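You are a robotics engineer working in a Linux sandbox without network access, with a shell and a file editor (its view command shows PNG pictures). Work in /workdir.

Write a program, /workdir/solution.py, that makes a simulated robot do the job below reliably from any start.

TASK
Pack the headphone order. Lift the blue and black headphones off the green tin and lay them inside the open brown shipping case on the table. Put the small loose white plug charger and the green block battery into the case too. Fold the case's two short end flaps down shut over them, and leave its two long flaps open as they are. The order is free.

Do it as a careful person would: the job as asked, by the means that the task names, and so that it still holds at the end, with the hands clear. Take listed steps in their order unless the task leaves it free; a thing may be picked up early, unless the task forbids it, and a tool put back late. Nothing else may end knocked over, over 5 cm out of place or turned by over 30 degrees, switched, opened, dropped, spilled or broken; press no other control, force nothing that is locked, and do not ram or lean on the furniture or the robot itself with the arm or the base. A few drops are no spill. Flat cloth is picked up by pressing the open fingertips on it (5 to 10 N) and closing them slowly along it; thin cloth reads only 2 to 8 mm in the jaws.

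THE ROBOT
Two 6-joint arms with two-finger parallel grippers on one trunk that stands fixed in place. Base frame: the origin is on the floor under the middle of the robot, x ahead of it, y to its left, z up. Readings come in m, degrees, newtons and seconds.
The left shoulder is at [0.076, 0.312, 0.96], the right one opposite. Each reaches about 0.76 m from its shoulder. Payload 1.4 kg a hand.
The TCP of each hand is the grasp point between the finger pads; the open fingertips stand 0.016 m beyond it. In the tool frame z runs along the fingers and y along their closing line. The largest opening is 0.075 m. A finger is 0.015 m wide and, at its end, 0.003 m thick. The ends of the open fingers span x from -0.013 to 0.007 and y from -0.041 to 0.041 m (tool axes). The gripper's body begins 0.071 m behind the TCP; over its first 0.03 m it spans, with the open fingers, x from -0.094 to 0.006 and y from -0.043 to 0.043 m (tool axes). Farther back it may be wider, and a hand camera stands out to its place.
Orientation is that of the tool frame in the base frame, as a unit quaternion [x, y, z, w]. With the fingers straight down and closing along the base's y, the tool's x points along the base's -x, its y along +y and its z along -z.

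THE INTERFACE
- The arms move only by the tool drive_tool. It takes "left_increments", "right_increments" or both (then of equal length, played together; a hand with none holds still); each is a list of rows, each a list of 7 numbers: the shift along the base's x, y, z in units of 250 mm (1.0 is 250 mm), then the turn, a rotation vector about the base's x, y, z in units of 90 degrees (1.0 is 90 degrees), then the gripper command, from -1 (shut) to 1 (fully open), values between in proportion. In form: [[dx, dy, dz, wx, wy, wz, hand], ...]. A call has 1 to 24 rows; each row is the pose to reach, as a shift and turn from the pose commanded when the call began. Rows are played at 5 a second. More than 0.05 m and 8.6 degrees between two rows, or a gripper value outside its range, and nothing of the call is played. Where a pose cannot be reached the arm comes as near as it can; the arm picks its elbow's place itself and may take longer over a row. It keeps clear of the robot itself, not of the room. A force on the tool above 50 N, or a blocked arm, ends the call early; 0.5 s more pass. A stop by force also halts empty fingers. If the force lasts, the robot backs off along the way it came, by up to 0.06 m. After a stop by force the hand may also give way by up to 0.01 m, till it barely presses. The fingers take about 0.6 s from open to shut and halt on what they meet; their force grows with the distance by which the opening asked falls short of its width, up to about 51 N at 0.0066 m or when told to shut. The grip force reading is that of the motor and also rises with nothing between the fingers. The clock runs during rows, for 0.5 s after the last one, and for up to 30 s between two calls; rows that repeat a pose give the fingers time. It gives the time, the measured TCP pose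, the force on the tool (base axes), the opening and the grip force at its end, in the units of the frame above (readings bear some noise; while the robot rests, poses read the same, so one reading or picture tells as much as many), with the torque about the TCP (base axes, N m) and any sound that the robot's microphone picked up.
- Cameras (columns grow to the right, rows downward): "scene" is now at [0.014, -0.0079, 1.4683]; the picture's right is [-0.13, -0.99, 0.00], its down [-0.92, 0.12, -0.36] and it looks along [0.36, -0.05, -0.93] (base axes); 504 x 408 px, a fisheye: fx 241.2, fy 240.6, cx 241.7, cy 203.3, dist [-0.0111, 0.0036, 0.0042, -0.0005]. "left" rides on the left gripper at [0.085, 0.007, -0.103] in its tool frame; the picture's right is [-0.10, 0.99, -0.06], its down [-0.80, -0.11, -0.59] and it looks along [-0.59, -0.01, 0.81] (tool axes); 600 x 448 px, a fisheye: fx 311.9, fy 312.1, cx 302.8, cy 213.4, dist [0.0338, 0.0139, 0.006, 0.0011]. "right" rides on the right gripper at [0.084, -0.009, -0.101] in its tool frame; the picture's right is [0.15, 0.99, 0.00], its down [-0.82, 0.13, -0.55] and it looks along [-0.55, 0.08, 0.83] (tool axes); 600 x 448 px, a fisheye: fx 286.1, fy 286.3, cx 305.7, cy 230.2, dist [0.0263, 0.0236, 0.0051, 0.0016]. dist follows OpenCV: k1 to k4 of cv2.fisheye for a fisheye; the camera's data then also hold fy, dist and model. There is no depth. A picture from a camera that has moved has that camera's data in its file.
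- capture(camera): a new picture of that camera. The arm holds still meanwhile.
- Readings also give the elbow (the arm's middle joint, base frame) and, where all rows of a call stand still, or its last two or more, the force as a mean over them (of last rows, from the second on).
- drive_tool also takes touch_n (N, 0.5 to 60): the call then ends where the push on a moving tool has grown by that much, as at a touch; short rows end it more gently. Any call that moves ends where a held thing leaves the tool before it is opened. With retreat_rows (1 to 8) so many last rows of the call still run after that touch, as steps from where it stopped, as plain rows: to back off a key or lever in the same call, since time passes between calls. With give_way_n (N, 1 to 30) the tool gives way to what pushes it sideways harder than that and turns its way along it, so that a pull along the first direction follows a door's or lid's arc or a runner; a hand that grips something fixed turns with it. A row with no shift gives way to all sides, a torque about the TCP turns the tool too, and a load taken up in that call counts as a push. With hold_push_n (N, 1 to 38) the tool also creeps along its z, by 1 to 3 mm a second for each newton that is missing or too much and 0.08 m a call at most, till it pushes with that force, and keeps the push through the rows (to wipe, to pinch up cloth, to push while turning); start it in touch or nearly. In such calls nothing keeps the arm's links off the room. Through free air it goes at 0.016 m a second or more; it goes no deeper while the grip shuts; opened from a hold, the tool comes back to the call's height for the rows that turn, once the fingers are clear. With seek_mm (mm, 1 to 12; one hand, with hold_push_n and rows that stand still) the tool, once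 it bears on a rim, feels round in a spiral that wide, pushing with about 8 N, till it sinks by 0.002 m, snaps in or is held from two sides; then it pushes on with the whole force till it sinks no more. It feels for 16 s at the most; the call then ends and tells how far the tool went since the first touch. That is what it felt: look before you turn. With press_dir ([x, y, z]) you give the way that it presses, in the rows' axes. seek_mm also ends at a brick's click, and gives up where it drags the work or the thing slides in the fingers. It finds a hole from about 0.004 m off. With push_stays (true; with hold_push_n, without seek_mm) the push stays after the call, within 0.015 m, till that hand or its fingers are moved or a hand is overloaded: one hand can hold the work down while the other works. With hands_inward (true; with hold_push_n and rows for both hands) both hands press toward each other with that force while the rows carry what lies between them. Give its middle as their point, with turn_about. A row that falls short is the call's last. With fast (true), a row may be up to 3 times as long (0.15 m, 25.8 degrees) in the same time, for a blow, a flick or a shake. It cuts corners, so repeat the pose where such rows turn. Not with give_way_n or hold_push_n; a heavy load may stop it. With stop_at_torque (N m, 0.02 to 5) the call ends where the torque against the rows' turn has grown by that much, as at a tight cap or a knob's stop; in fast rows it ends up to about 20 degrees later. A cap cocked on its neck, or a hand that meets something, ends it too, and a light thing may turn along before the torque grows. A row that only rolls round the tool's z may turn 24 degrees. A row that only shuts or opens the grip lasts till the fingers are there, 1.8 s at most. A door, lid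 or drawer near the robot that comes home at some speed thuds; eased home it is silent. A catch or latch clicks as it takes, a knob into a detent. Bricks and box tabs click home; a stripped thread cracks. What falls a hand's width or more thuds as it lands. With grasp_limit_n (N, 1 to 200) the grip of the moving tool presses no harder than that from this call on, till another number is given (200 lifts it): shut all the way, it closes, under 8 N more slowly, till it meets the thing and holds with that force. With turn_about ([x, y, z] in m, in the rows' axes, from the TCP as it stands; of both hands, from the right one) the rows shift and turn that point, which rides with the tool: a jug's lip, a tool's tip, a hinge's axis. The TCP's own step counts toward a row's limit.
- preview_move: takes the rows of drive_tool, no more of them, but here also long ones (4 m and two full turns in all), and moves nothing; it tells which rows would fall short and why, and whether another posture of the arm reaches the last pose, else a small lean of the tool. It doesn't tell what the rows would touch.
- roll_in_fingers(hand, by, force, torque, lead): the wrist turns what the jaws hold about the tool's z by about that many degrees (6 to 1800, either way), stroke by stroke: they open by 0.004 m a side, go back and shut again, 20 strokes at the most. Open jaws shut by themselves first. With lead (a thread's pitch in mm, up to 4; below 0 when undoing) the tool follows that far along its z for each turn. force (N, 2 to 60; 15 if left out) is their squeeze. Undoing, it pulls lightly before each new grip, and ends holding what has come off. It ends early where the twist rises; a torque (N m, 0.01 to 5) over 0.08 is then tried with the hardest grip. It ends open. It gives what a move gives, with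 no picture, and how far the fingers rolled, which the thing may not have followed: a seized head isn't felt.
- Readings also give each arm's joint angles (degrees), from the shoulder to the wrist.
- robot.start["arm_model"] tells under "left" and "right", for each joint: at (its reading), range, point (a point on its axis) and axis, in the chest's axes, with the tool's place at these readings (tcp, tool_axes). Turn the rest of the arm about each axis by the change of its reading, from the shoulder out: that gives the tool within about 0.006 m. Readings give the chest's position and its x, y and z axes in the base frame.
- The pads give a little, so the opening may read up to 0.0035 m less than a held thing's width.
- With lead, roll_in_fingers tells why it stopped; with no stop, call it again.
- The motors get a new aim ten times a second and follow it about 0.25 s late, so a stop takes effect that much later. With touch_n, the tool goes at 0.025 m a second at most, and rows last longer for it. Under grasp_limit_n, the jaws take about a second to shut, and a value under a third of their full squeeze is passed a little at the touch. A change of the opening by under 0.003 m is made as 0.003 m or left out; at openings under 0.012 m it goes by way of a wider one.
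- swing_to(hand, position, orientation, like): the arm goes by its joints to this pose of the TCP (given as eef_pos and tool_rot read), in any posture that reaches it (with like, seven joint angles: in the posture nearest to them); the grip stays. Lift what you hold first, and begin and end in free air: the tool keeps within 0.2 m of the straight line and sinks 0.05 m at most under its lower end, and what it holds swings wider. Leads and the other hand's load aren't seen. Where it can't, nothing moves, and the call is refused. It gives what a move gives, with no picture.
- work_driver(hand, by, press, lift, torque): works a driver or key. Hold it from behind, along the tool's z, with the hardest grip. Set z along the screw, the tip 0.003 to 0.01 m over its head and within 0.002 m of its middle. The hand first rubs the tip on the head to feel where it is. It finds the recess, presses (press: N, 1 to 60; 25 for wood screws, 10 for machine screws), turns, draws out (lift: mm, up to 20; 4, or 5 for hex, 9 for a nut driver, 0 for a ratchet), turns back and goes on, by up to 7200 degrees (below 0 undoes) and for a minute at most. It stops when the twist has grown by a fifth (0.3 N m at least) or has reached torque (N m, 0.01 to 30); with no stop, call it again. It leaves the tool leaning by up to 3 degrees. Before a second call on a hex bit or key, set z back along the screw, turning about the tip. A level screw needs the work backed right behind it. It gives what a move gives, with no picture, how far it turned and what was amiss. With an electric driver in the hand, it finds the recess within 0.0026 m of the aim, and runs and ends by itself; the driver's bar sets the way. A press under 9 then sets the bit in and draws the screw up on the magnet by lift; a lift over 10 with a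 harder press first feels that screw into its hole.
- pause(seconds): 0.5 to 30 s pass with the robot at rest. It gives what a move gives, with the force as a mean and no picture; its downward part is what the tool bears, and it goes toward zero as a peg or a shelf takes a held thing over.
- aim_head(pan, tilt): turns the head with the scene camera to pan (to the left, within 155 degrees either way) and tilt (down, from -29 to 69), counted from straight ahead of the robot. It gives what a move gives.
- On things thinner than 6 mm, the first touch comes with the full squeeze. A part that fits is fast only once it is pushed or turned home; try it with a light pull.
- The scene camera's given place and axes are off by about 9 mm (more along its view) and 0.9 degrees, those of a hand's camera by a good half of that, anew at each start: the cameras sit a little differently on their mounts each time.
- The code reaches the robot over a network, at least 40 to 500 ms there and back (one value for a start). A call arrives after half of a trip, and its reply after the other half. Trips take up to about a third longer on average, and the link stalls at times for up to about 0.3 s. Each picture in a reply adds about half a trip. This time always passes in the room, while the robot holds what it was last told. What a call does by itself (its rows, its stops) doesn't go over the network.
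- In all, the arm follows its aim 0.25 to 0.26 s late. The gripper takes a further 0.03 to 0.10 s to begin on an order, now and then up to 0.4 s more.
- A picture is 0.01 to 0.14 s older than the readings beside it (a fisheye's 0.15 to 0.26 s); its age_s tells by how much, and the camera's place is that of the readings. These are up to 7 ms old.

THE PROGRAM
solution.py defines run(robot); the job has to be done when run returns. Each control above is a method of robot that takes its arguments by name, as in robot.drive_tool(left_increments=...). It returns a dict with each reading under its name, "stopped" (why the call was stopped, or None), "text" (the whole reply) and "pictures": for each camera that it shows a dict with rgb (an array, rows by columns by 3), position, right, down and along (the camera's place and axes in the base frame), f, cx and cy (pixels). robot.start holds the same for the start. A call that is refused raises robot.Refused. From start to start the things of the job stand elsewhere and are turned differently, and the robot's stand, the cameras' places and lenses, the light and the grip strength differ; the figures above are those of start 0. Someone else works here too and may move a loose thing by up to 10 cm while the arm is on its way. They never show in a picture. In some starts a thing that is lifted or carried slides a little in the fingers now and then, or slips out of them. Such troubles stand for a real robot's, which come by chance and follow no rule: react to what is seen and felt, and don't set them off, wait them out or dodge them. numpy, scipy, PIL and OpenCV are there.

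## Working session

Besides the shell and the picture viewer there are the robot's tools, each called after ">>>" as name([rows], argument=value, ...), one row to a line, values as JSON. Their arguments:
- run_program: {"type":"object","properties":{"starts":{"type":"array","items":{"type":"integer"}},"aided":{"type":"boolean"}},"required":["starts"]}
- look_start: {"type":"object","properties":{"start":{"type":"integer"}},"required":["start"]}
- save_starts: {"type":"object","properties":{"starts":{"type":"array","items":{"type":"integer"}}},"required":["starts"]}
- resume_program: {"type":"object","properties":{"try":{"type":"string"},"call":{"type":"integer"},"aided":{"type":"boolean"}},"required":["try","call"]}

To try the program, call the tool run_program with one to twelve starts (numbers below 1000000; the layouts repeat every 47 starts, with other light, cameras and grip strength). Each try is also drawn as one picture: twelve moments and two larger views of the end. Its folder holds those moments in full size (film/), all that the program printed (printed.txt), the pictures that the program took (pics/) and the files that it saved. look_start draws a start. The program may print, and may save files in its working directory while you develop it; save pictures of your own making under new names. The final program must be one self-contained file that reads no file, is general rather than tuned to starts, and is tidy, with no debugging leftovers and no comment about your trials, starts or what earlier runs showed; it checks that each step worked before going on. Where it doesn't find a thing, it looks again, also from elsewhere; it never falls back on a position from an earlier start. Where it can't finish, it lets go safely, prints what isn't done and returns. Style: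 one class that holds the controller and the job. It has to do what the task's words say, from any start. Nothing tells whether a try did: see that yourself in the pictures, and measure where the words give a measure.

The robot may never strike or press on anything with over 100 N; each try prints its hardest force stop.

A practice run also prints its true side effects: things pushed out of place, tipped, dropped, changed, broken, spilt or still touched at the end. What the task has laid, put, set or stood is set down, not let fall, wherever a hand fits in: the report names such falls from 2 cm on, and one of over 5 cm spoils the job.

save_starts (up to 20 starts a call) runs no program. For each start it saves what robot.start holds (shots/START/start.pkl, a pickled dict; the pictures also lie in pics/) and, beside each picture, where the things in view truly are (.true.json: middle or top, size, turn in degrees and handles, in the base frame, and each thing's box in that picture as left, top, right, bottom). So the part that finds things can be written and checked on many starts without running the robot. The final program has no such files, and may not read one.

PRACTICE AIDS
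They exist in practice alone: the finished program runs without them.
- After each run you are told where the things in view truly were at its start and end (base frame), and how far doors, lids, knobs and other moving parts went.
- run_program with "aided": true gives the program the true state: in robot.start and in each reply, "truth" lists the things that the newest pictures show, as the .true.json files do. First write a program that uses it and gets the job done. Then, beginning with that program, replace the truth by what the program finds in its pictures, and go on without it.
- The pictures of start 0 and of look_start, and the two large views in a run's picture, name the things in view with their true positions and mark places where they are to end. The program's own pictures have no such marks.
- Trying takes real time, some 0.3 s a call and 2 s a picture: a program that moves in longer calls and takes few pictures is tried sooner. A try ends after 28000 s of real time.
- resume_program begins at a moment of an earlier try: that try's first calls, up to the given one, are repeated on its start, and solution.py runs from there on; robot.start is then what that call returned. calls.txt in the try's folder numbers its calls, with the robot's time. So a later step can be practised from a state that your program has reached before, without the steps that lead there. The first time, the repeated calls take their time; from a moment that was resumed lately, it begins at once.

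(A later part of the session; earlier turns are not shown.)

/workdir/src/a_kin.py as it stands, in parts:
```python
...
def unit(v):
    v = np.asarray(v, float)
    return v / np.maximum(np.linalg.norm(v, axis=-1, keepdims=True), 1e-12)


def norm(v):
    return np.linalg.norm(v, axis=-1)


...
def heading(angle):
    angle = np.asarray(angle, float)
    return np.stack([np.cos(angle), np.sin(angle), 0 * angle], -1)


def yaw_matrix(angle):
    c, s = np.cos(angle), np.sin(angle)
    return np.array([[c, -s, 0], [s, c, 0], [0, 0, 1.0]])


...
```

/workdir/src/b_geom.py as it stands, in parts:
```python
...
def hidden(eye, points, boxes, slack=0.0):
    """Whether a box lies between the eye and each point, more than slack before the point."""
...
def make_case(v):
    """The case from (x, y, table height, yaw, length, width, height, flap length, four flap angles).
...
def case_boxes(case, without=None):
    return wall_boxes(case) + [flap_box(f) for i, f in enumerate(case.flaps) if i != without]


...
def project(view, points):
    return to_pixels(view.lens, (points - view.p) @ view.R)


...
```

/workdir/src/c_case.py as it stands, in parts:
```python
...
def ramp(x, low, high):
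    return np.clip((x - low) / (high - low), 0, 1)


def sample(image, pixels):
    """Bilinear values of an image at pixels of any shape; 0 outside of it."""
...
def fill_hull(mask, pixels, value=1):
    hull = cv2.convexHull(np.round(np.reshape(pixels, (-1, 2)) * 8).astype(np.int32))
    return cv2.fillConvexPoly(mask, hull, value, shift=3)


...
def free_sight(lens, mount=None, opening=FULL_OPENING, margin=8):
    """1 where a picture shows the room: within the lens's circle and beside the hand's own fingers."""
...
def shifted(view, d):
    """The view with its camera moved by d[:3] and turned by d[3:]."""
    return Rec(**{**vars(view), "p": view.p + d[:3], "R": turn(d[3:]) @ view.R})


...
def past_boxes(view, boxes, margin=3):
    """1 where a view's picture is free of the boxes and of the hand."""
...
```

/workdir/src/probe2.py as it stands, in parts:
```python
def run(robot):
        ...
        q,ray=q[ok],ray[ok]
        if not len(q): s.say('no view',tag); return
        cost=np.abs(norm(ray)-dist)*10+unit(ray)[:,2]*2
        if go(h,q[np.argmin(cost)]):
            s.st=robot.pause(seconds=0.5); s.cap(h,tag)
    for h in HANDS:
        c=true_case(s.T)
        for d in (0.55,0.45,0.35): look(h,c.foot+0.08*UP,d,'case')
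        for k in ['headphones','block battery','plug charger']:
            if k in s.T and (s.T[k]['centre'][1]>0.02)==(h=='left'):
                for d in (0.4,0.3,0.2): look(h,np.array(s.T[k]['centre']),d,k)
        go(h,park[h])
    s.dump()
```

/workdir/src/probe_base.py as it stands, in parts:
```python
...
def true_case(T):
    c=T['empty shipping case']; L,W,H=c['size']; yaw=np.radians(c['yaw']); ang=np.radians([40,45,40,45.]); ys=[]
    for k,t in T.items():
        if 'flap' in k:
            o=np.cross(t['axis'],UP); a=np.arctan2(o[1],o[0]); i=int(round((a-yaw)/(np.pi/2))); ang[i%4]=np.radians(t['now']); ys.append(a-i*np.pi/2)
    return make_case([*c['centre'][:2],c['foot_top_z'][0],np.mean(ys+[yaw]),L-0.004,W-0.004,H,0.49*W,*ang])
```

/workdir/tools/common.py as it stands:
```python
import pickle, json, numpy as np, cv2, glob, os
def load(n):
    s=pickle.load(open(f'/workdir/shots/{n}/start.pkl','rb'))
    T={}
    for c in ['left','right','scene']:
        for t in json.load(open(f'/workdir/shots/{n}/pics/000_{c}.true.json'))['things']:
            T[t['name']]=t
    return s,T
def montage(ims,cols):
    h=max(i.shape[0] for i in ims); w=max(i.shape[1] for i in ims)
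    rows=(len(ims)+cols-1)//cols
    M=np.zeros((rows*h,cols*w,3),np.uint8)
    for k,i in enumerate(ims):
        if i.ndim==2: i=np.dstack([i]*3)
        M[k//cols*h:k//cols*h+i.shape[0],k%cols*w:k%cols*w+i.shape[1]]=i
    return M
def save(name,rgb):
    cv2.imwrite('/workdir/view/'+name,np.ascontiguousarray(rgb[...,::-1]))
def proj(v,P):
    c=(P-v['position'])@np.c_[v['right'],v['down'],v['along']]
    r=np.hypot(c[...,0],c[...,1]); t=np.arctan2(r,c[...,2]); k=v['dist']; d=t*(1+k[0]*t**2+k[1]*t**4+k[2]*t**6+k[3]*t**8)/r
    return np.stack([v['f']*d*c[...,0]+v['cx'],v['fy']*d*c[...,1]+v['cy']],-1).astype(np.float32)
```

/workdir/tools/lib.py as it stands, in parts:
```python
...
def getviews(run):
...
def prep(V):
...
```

```bash
cd /workdir && cat >> tools/lib.py <<'E'
def calviews(n):
    V,T=getviews(f'006_start{n}'); prep(V); cv,cal,ps=pickle.load(open(f'/workdir/runs/006_start{n}/ba.pkl','rb'))
    for v,(p,R,s) in zip(V,ps):
        v.p,v.R,v.slack=p,R,s
        if v.camera!='scene': v.free=free_sight(v.lens,shifted(v.read,cal[v.camera][9:]),v.opening,6)
    tc=true_case(T); fl=round((cv[3]-tc.yaw)/np.pi)%2; cv[8:]=np.roll(tc.v[8:],2*fl)
    return V,T,make_case(cv),cal
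def crop(v,P,r,size=150,pts=None,img=None):
    c=project(v,np.array(P)); k=size/2/(r*v.lens.f[0]/norm(P-v.p))
    im=cv2.warpAffine(v.rgb if img is None else img,np.array([[k,0,size/2-k*c[0]],[0,k,size/2-k*c[1]]]),(size,size),flags=cv2.INTER_CUBIC)
    if pts is not None:
        for p in (project(v,pts)-c)*k+size/2: cv2.circle(im,tuple(np.int32(np.round(p))),1,(255,0,0),-1)
    return im
def sees(v,case,P): return sample(v.free,project(v,np.array([P])))[0]>0.9 and not hidden(v.p,np.array([P]),case_boxes(case))[0]
E
python3 - <<'E'
import sys; sys.path.insert(0,'tools')
from lib import *
ims=[]
for n in range(12):
    V,T,case,cal=calviews(n)
    t=T.get('plug charger')
    if not t: continue
    P=np.array(t['centre']); vs=sorted([v for v in V if sees(v,case,P) and v.tag!='second'],key=lambda v:norm(v.p-P))
    pts=P+(CORNERS*t['size']/2)@yaw_matrix(np.radians(t['yaw'])).T; pts=np.vstack([pts,P+heading(np.radians(t['yaw']))*0.04])
    for i in np.linspace(0,len(vs)-1,5).astype(int):
        im=crop(vs[i],P,0.06,160,pts if i==0 else None); cv2.putText(im,'%d %.2f'%(n,norm(vs[i].p-P)),(2,12),0,0.4,(255,255,0)); ims.append(im)
    t=T['block battery']; P=np.array(t['centre']); v=min([v for v in V if sees(v,case,P)],key=lambda v:norm(v.p-P))
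    m=fill_hull(np.zeros(v.free.shape,np.uint8),project(v,P+(CORNERS*t['size']/2)@yaw_matrix(np.radians(t['yaw'])).T))>0
    g=ndimage.binary_erosion((v.red<-0.2)&(v.blue<-0.05),iterations=1)
    f=lambda m:np.percentile(np.c_[v.red[m],v.blue[m],v.blue[m]/v.red[m]],[15,50,85],axis=0).T.ravel().round(2) if m.any() else ''
    print(n,'bat',f(m&g),'other',f(~m&g))
save('m.png',montage(ims,10))
E
```

```text
0 bat [-0.3  -0.26 -0.24 -0.26 -0.23 -0.21  0.85  0.88  0.91] other [-1.04 -0.77 -0.48 -0.45 -0.35 -0.23  0.39  0.43  0.55]
1 bat [-0.47 -0.41 -0.34 -0.42 -0.35 -0.3   0.83  0.86  0.89] other [-0.98 -0.79 -0.44 -0.46 -0.42 -0.29  0.47  0.5   0.84]
2 bat [-0.26 -0.24 -0.22 -0.16 -0.15 -0.13  0.58  0.61  0.64] other [-0.77 -0.51 -0.34 -0.36 -0.26 -0.18  0.46  0.48  0.57]
3 bat [-0.33 -0.29 -0.24 -0.3  -0.26 -0.21  0.85  0.89  0.95] other [-0.85 -0.62 -0.36 -0.41 -0.33 -0.22  0.47  0.5   0.68]
4 bat [-0.4  -0.35 -0.29 -0.43 -0.36 -0.29  0.97  1.02  1.1 ] other [-0.75 -0.6  -0.41 -0.4  -0.33 -0.23  0.51  0.53  0.6 ]
5 bat [-0.56 -0.48 -0.37 -0.48 -0.39 -0.31  0.8   0.82  0.87] other [-0.86 -0.45 -0.3  -0.44 -0.34 -0.2   0.46  0.53  1.01]
6 bat [-0.49 -0.44 -0.34 -0.41 -0.37 -0.29  0.82  0.84  0.87] other [-0.84 -0.7  -0.4  -0.4  -0.35 -0.23  0.46  0.48  0.55]
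7 bat [-0.43 -0.37 -0.33 -0.35 -0.3  -0.26  0.78  0.81  0.84] other [-1.   -0.77 -0.45 -0.55 -0.42 -0.26  0.51  0.55  0.61]
8 bat [-0.47 -0.4  -0.32 -0.42 -0.35 -0.27  0.82  0.87  0.9 ] other [-0.82 -0.71 -0.44 -0.42 -0.35 -0.24  0.48  0.51  0.53]
9 bat [-0.31 -0.28 -0.24 -0.27 -0.24 -0.21  0.83  0.86  0.89] other [-1.08 -0.73 -0.43 -0.41 -0.32 -0.21  0.37  0.42  0.51]
10 bat [-0.41 -0.34 -0.26 -0.31 -0.25 -0.19  0.66  0.74  0.81] other [-0.81 -0.56 -0.37 -0.36 -0.27 -0.18  0.43  0.45  0.52]
11 bat [-0.54 -0.47 -0.31 -0.45 -0.39 -0.22  0.72  0.82  0.85] other [-0.97 -0.51 -0.27 -0.52 -0.33 -0.19  0.51  0.57  0.69]
```

View /workdir/view/m.png

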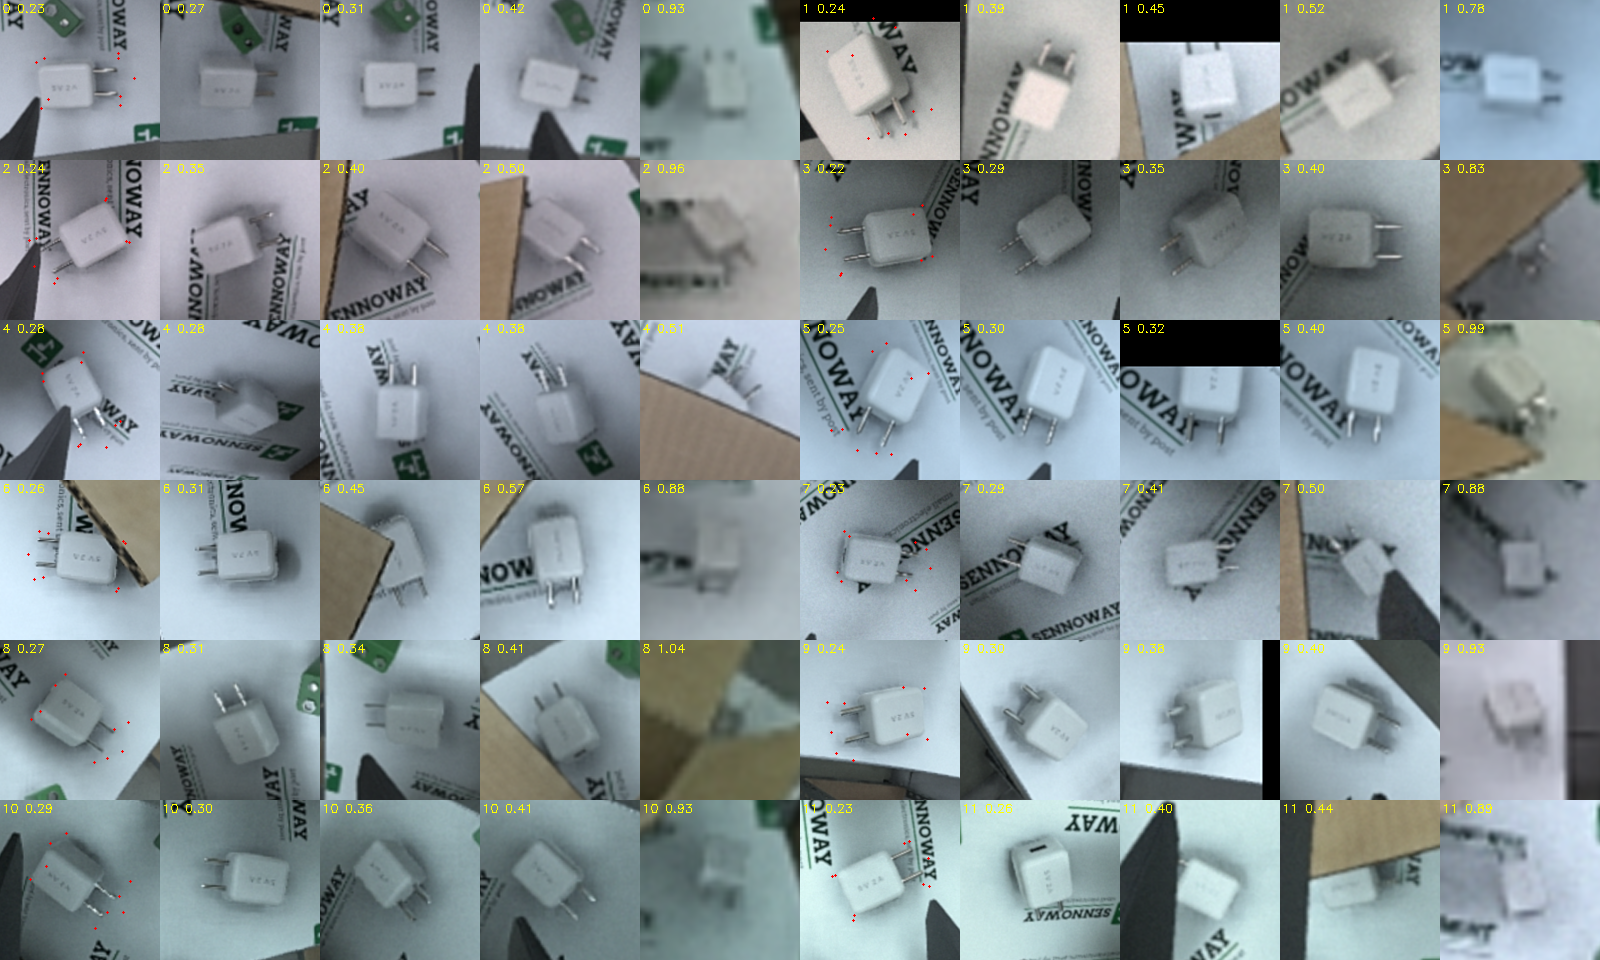

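```bash
cd /workdir && python3 - <<'E'
import sys; sys.path.insert(0,'tools')
from lib import *
ims=[]; st=0.0015
X,Y,Z=np.meshgrid(np.arange(-0.1,0.1,st),np.arange(-0.1,0.1,st),np.arange(-0.01,0.08,st),indexing='ij'); G=np.stack([X,Y,Z],-1)
num=np.zeros(X.shape); den=np.zeros(X.shape); blu=np.zeros(X.shape)
for n in range(12):
    V,T,case,cal=calviews(n); t=T['headphones']; s=t['size'][1]/0.168; P=np.array(t['centre']); lid=T.get('biscuit tin lid')
    A=yaw_matrix(np.radians(t['yaw']+90)); o=np.r_[P[:2],lid['foot_top_z'][1]]+case.foot-true_case(T).foot
    if n<4: print(s,(np.array(t['handles'][0])-np.r_[P[:2],lid['foot_top_z'][1]])@A/s,(lid['foot_top_z'][1]-true_case(T).table)/s,T['biscuit tin']['size'])
    W=o+s*G@A.T
    for v in V:
        if v.camera!='scene' and sees(v,case,P) and norm(v.p-P)<0.45:
            free=past_boxes(v,case_boxes(case)); px=project(v,W); white=np.percentile(v.grey,90)
            blue=ramp(v.blue,0.15,0.3); black=ramp(v.grey/white,0.42,0.3)*ramp(v.red,-0.2,-0.12)
            f=sample(free,px); den+=f; num+=f*sample(np.maximum(blue,black).astype(np.float32),px); blu+=f*sample(blue,px)
            if v.tag=='headphones' and norm(v.p-P)<0.3: ims.append((unit(v.p-P)[2],crop(v,P,0.13,266)))
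occ=num/np.maximum(den,1); b=blu/np.maximum(den,1)
ims=[i for _,i in sorted(ims,key=lambda x:x[0])]; ims=[ims[i] for i in [0,1,2,3,-2,-1]]
outs=[]
for ax in (2,1,0):
    m=ramp(occ.max(ax),0.5,1); bb=np.take_along_axis(b,np.expand_dims(occ.argmax(ax),ax),ax).squeeze(); im=(np.dstack([m*(1-bb),m*(1-bb),m])*255).astype(np.uint8)
    if ax!=2: im=im.transpose(1,0,2)[::-1]
    im=cv2.resize(im,None,fx=3.75,fy=3.75); im[::25]=im[::25]//2+np.uint8([70,70,0]); im[:,::25]=im[:,::25]//2+np.uint8([70,70,0]); im[:,250]=[255,0,0]; im[250 if ax==2 else 200]=[255,0,0]; outs.append(im)
a=montage(ims,6); bb=montage(outs,3); save('m.png',np.vstack([a,np.pad(bb,((0,0),(0,a.shape[1]-bb.shape[1]),(0,0)))]))
E
```

```text
1.0 [0.078 0.001 0.014] 0.050000000000000044 [0.124, 0.124, 0.048]
1.0773809523809523 [ 0.078 -0.     0.013] 0.051049723756906126 [0.133, 0.133, 0.051]
0.9464285714285714 [0.077 0.001 0.014] 0.05071698113207552 [0.118, 0.118, 0.045]
1.130952380952381 [0.079 0.001 0.013] 0.050399999999999945 [0.141, 0.141, 0.054]
```

View /workdir/view/m.png

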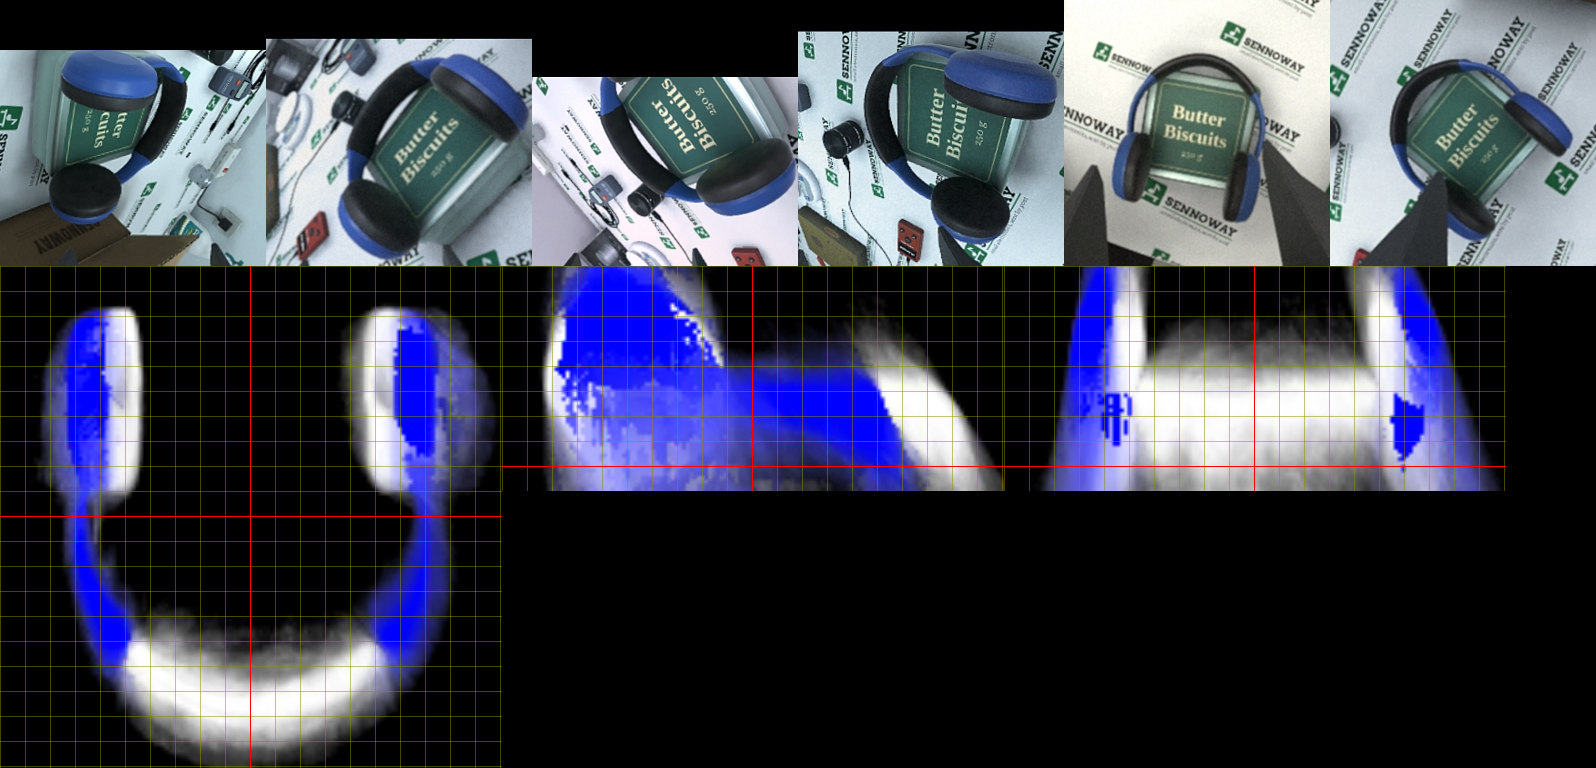

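```bash
cd /workdir && ls && ls src tools runs | head -100 && wc -l src/*.py tools/*.py && cat src/a_kin.py src/b_geom.py
```

```text
pics
runs
shots
solution.py
src
start0
tools
view
runs:
004_start0
005_start0
006_start0
006_start1
006_start10
006_start11
006_start2
006_start3
006_start4
006_start5
006_start6
006_start7
006_start8
006_start9

src:
a_kin.py
b_geom.py
c_case.py
probe1.py
probe2.py
probe_base.py

tools:
common.py
kin0.py
lib.py
t_ba.py
t_cal.py
t_cal2.py
t_cal3.py
t_pose.py
truecam.py
   87 src/a_kin.py
  194 src/b_geom.py
  340 src/c_case.py
   37 src/probe1.py
   46 src/probe2.py
   45 src/probe_base.py
   22 tools/common.py
   10 tools/kin0.py
   47 tools/lib.py
   35 tools/t_ba.py
   28 tools/t_cal.py
   23 tools/t_cal2.py
   34 tools/t_cal3.py
   22 tools/t_pose.py
   35 tools/truecam.py
 1005 total
import cv2
import numpy as np
from types import SimpleNamespace as Rec
from scipy import ndimage, optimize
from scipy.sparse import csgraph
from scipy.spatial.transform import Rotation

UP = np.array([0.0, 0.0, 1.0])
HANDS = ("left", "right")

# ---------------------------------------------------------------- arm kinematics
# Joints: turret, shoulder, elbow, wrist pitch, wrist yaw, roll (radians).
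TURRET = {"left": np.array([0.06, 0.3, 0.96]), "right": np.array([0.06, -0.3, 0.96])}
SHOULDER, UPPER_ARM, WRIST_LINK = 0.02, 0.264, 0.074
FOREARM, FOREARM_BEND = np.hypot(0.245, 0.06), np.arctan2(0.06, 0.245)
WRIST_TO_TCP = np.array([0.044, 0.0, 0.1663])
JOINT_LOW = np.radians([-140, -85, 17, -85, -85, -115])
JOINT_HIGH = np.radians([140, 115, 168, 85, 85, 115])
FULL_OPENING = 0.075


def unit(v):
    v = np.asarray(v, float)
    return v / np.maximum(np.linalg.norm(v, axis=-1, keepdims=True), 1e-12)


def norm(v):
    return np.linalg.norm(v, axis=-1)


def turn(rotvec):
    return Rotation.from_rotvec(rotvec).as_matrix()


def rotvec(matrix):
    return Rotation.from_matrix(matrix).as_rotvec()


def heading(angle):
    angle = np.asarray(angle, float)
    return np.stack([np.cos(angle), np.sin(angle), 0 * angle], -1)


def yaw_matrix(angle):
    c, s = np.cos(angle), np.sin(angle)
    return np.array([[c, -s, 0], [s, c, 0], [0, 0, 1.0]])


def forward(base, q):
    """TCP place, tool axes and (shoulder, elbow, wrist pitch, wrist centre, wrist yaw axis)."""
    q = np.asarray(q, float)
    out, side = heading(q[..., 0]), heading(q[..., 0] + np.pi / 2)

    def along(angle):
        return np.sin(angle)[..., None] * out + np.cos(angle)[..., None] * UP

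    shoulder = base + SHOULDER * out
    elbow = shoulder + UPPER_ARM * along(q[..., 1])
    wrist = elbow + FOREARM * along(q[..., 1] + q[..., 2] - FOREARM_BEND)
    pitch = q[..., 1] + q[..., 2] + q[..., 3]
    centre = wrist + WRIST_LINK * along(pitch)
    axis = along(pitch + np.pi / 2)
    z = np.cos(q[..., 4:5]) * along(pitch) + np.sin(q[..., 4:5]) * side
    x = np.cos(q[..., 5:6]) * axis + np.sin(q[..., 5:6]) * np.cross(z, axis)
    R = np.stack([x, np.cross(z, x), z], -1)
    return centre + R @ WRIST_TO_TCP, R, (shoulder, elbow, wrist, centre, axis)


def inverse(base, p, R):
    """Joints for TCP poses, and the room left to the nearest joint end (below 0: out of reach)."""
    w = p - R @ WRIST_TO_TCP - base
    q0 = np.arctan2(w[..., 1], w[..., 0])
    out, side = heading(q0), heading(q0 + np.pi / 2)
    x, z = R[..., 0], R[..., 2]
    q4 = np.arcsin(np.clip((z * side).sum(-1), -1, 1))
    pitch = (np.arctan2((z * out).sum(-1), z[..., 2]) + 0.5) % (2 * np.pi) - 0.5
    r = np.hypot(w[..., 0], w[..., 1]) - SHOULDER - WRIST_LINK * np.sin(pitch)
    h = w[..., 2] - WRIST_LINK * np.cos(pitch)
    cosine = (r * r + h * h - UPPER_ARM ** 2 - FOREARM ** 2) / (2 * UPPER_ARM * FOREARM)
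    bend = np.arccos(np.clip(cosine, -1, 1))
    q1 = np.arctan2(r, h) - np.arctan2(FOREARM * np.sin(bend), UPPER_ARM + FOREARM * np.cos(bend))
    q2 = bend + FOREARM_BEND
    axis = np.cos(pitch)[..., None] * out - np.sin(pitch)[..., None] * UP
    q5 = np.arctan2((x * np.cross(z, axis)).sum(-1), (x * axis).sum(-1))
    q = np.stack([q0, q1, q2, pitch - q1 - q2, q4, q5], -1)
    room = np.minimum(q - JOINT_LOW, JOINT_HIGH - q).min(-1) - np.maximum(cosine - 1, 0)
    return q, room


# ---------------------------------------------------------------- shapes and clearances
# The arm is a set of balls (x, y, z, radius); obstacles are boxes (middle, axes, half sizes).
FINGER_BALLS = np.array([
    [-0.002, 0.001, 0.011, 0.005], [-0.004, 0.001, 0.000, 0.008], [-0.001, 0.003, -0.016, 0.008],
    [-0.018, 0.002, -0.017, 0.008], [-0.004, 0.007, -0.034, 0.011], [-0.022, 0.008, -0.034, 0.011],
    [-0.040, 0.005, -0.039, 0.011], [-0.008, 0.017, -0.060, 0.016], [-0.030, 0.018, -0.060, 0.016],
    [-0.057, 0.010, -0.060, 0.015], [-0.081, 0.005, -0.062, 0.013]])
BODY_BALLS = np.array(
    [[x, y, -0.080, 0.016] for x in (-0.080, -0.056, -0.032, -0.008) for y in (-0.028, 0.028)]
    + [[-0.044, 0, z, 0.032] for z in (-0.100, -0.135, -0.170)]
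    + [[x, 0, -0.120, 0.012] for x in (0.0, 0.02, 0.04, 0.06)] + [[0.086, 0, -0.111, 0.026]])
FINGERS = 2 * len(FINGER_BALLS)
FINGERTIP = np.array([-0.002, 0.0, 0.016])
CARD = 0.002


def hand_balls(opening):
    finger = FINGER_BALLS + [0, opening / 2, 0, 0]
    return np.vstack([finger, finger * [1, -1, 1, 1], BODY_BALLS])


def arm_balls(base, q, opening, load=None):
    """Middles and radii of the balls of the fingers, hand, arm and load, in this order."""
    p, R, (shoulder, elbow, wrist, centre, axis) = forward(base, q)
    links = [(centre - 0.068 * axis, 0.040), ((centre + wrist) / 2, 0.036), (wrist, 0.042)]
    links += [(wrist + t * (elbow - wrist), 0.042) for t in (0.2, 0.4, 0.6, 0.8, 1.0)]
    links += [(elbow + t * (shoulder - elbow), 0.040) for t in (0.25, 0.5)]
    balls = hand_balls(opening)
    middles = [p[..., None, :] + balls[:, :3] @ np.swapaxes(R, -1, -2), np.stack([c for c, _ in links], -2)]
    radii = [balls[:, 3], [r for _, r in links]]
    if load is not None:
        middles.append(p[..., None, :] + load[:, :3] @ np.swapaxes(R, -1, -2))
        radii.append(load[:, 3])
    return np.concatenate(middles, -2), np.concatenate(radii)


def box_distance(points, boxes):
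    """Signed distance from points to the nearest of the boxes."""
    flat = np.ascontiguousarray(points.reshape(-1, 3).T, np.float32)
    best = np.full(flat.shape[1], 9.0, np.float32)
    for middle, axes, half in boxes:
        d = np.abs(axes.T.astype(np.float32) @ flat - (middle @ axes).astype(np.float32)[:, None])
        d -= np.asarray(half, np.float32)[:, None]
        inside = np.minimum(d.max(0), 0)
        np.maximum(d, 0, out=d)
        np.minimum(best, np.sqrt(np.einsum("ij,ij->j", d, d)) + inside, out=best)
    return best.reshape(points.shape[:-1])


def clearance(base, q, opening, boxes, load=None):
    middles, radii = arm_balls(base, q, opening, load)
    return (box_distance(middles, boxes) - radii).min(-1)


def hidden(eye, points, boxes, slack=0.0):
    """Whether a box lies between the eye and each point, more than slack before the point."""
    ray = points - eye
    end = 1 - slack / norm(ray)
    blocked = np.zeros(ray.shape[:-1], bool)
    for middle, axes, half in boxes:
        origin, direction = (eye - middle) @ axes, ray @ axes + 1e-12
        mid, span = -origin / direction, np.asarray(half) / np.abs(direction)
        near, far = (mid - span).max(-1), (mid + span).min(-1)
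        blocked |= (near < far) & (far > 0) & (near < end)
    return blocked


def make_case(v):
    """The case from (x, y, table height, yaw, length, width, height, flap length, four flap angles).

    Flaps 0 and 2 are the short ones. A flap's angle is 0 upright and -90 degrees when shut.
    """
    v = np.array(v, float)
    case = Rec(v=v, foot=v[:3], table=v[2], yaw=v[3], size=v[4:7], rim=v[2] + v[6],
               axes=yaw_matrix(v[3]), flaps=[])
    for i in range(4):
        out, side = heading(v[3] + i * np.pi / 2), heading(v[3] + (i + 1) * np.pi / 2)
        wall, corner = v[:3] + out * v[4 + i % 2] / 2, v[5 - i % 2] / 2
        case.flaps.append(Rec(
            out=out, side=side, wall=wall, corner=corner, length=v[7], angle=v[8 + i],
            half=0.985 * corner - (0 if i % 2 else 2 * CARD),
            hinge=wall + UP * v[6] + CARD * (2 * UP if i % 2 else 0.3 * out),
            up=np.sin(v[8 + i]) * out + np.cos(v[8 + i]) * UP))
    return case


def flap_box(flap):
    axes = np.column_stack([flap.side, flap.up, np.cross(flap.side, flap.up)])
    return flap.hinge + flap.up * flap.length / 2, axes, (flap.half, flap.length / 2, CARD)


def wall_boxes(case):
    height = case.size[2] / 2
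    return [(f.wall + UP * height, np.column_stack([f.out, f.side, UP]), (CARD, f.corner, height))
            for f in case.flaps]


def case_boxes(case, without=None):
    return wall_boxes(case) + [flap_box(f) for i, f in enumerate(case.flaps) if i != without]


def table_box(height):
    return np.array([0.0, 0.0, height - 0.5]), np.eye(3), (3.0, 3.0, 0.5)


TRUNK = [(np.array([0.02, 0.0, 0.86]), np.eye(3), (0.14, 0.42, 0.045)),
         (np.array([-0.05, 0.0, 1.3]), np.eye(3), (0.13, 0.08, 0.4))]
TRUNK += [(TURRET[hand] - 0.02 * UP, np.eye(3), (0.06, 0.05, 0.06)) for hand in HANDS]


# ---------------------------------------------------------------- paths in joint space
JOINT_LEVER = np.array([0.5, 0.5, 0.4, 0.25, 0.2, 0.13])


def joint_steps(a, b, step):
    count = int(norm((b - a) * JOINT_LEVER) / step) + 2
    return a + np.linspace(0, 1, count)[:, None] * (b - a)


def plan_path(base, start, goal, opening, boxes, load=None, margin=0.035):
    """Corners of a clear path between two postures (a lazily checked road map), or None."""
    ends = np.array([start, goal])
    at_ends = clearance(base, ends, opening, boxes, load)

    def clear(q):
        away = norm((q[:, None] - ends) * JOINT_LEVER)
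        wanted = np.minimum((at_ends - 0.004 + 0.12 * away).min(1), margin)
        return clearance(base, q, opening, boxes, load) > wanted

    if clear(joint_steps(start, goal, 0.01)).all():
        return ends
    rng = np.random.default_rng(0)
    for count, spread in ((120, 0.07), (300, 0.14)):
        t = np.clip(rng.uniform(-0.3, 1.3, (count, 1)), 0, 1)
        nodes = start + t * (goal - start) + rng.normal(0, spread, (count, 6)) / np.maximum(JOINT_LEVER, 0.3)
        nodes[:, 1] -= rng.uniform(0, 6 * spread, count)
        nodes = np.clip(nodes, JOINT_LOW, JOINT_HIGH)
        nodes = np.vstack([ends, nodes[clear(nodes)]])
        length = norm((nodes[:, None] - nodes) * JOINT_LEVER) ** 1.3 + 0.02
        checked = set()
        for _ in range(500):
            total, before = csgraph.dijkstra(length, indices=0, return_predecessors=True)
            if not np.isfinite(total[1]):
                break
            way = [1]
            while way[-1] != 0:
                way.append(before[way[-1]])
            for a, b in zip(way, way[1:]):
                if (a, b) not in checked and not clear(joint_steps(nodes[a], nodes[b], 0.01)).all():
                    length[a, b] = length[b, a] = 0
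                    break
                checked.add((a, b))
            else:
                return nodes[way[::-1]]
    return None


# ---------------------------------------------------------------- cameras
def to_pixels(lens, c):
    """Fisheye pixels of points given in a camera's own axes."""
    r = np.maximum(np.hypot(c[..., 0], c[..., 1]), 1e-9)
    t = np.minimum(np.arctan2(r, c[..., 2]), 1.6)
    s, k = t * t, lens.dist
    scale = t * (1 + s * (k[0] + s * (k[1] + s * (k[2] + s * k[3])))) / r
    return c[..., :2] * scale[..., None] * lens.f + lens.centre


def project(view, points):
    return to_pixels(view.lens, (points - view.p) @ view.R)


def rays(view, pixels):
    m = (np.asarray(pixels, float) - view.lens.centre) / view.lens.f
    d = np.maximum(norm(m), 1e-9)
    t, k = d, view.lens.dist
    for _ in range(8):
        s = t * t
        t = d / (1 + s * (k[0] + s * (k[1] + s * (k[2] + s * k[3]))))
    return np.concatenate([m * (np.sin(t) / d)[..., None], np.cos(t)[..., None]], -1) @ view.R.T


def on_level(view, pixels, height):
    ray = rays(view, pixels)
    return view.p + ray * ((height - view.p[2]) / np.minimum(ray[..., 2], -1e-3))[..., None]


def read_picture(picture):
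    lens = Rec(f=np.array([picture["f"], picture.get("fy", picture["f"])]),
               centre=np.array([picture["cx"], picture["cy"]]), dist=np.array(picture["dist"]),
               size=np.array(picture["rgb"].shape[1::-1]))
    R = Rotation.from_matrix(np.column_stack([picture["right"], picture["down"], picture["along"]]))
    return Rec(lens=lens, rgb=np.asarray(picture["rgb"]), p=np.array(picture["position"], float), R=R.as_matrix())
```

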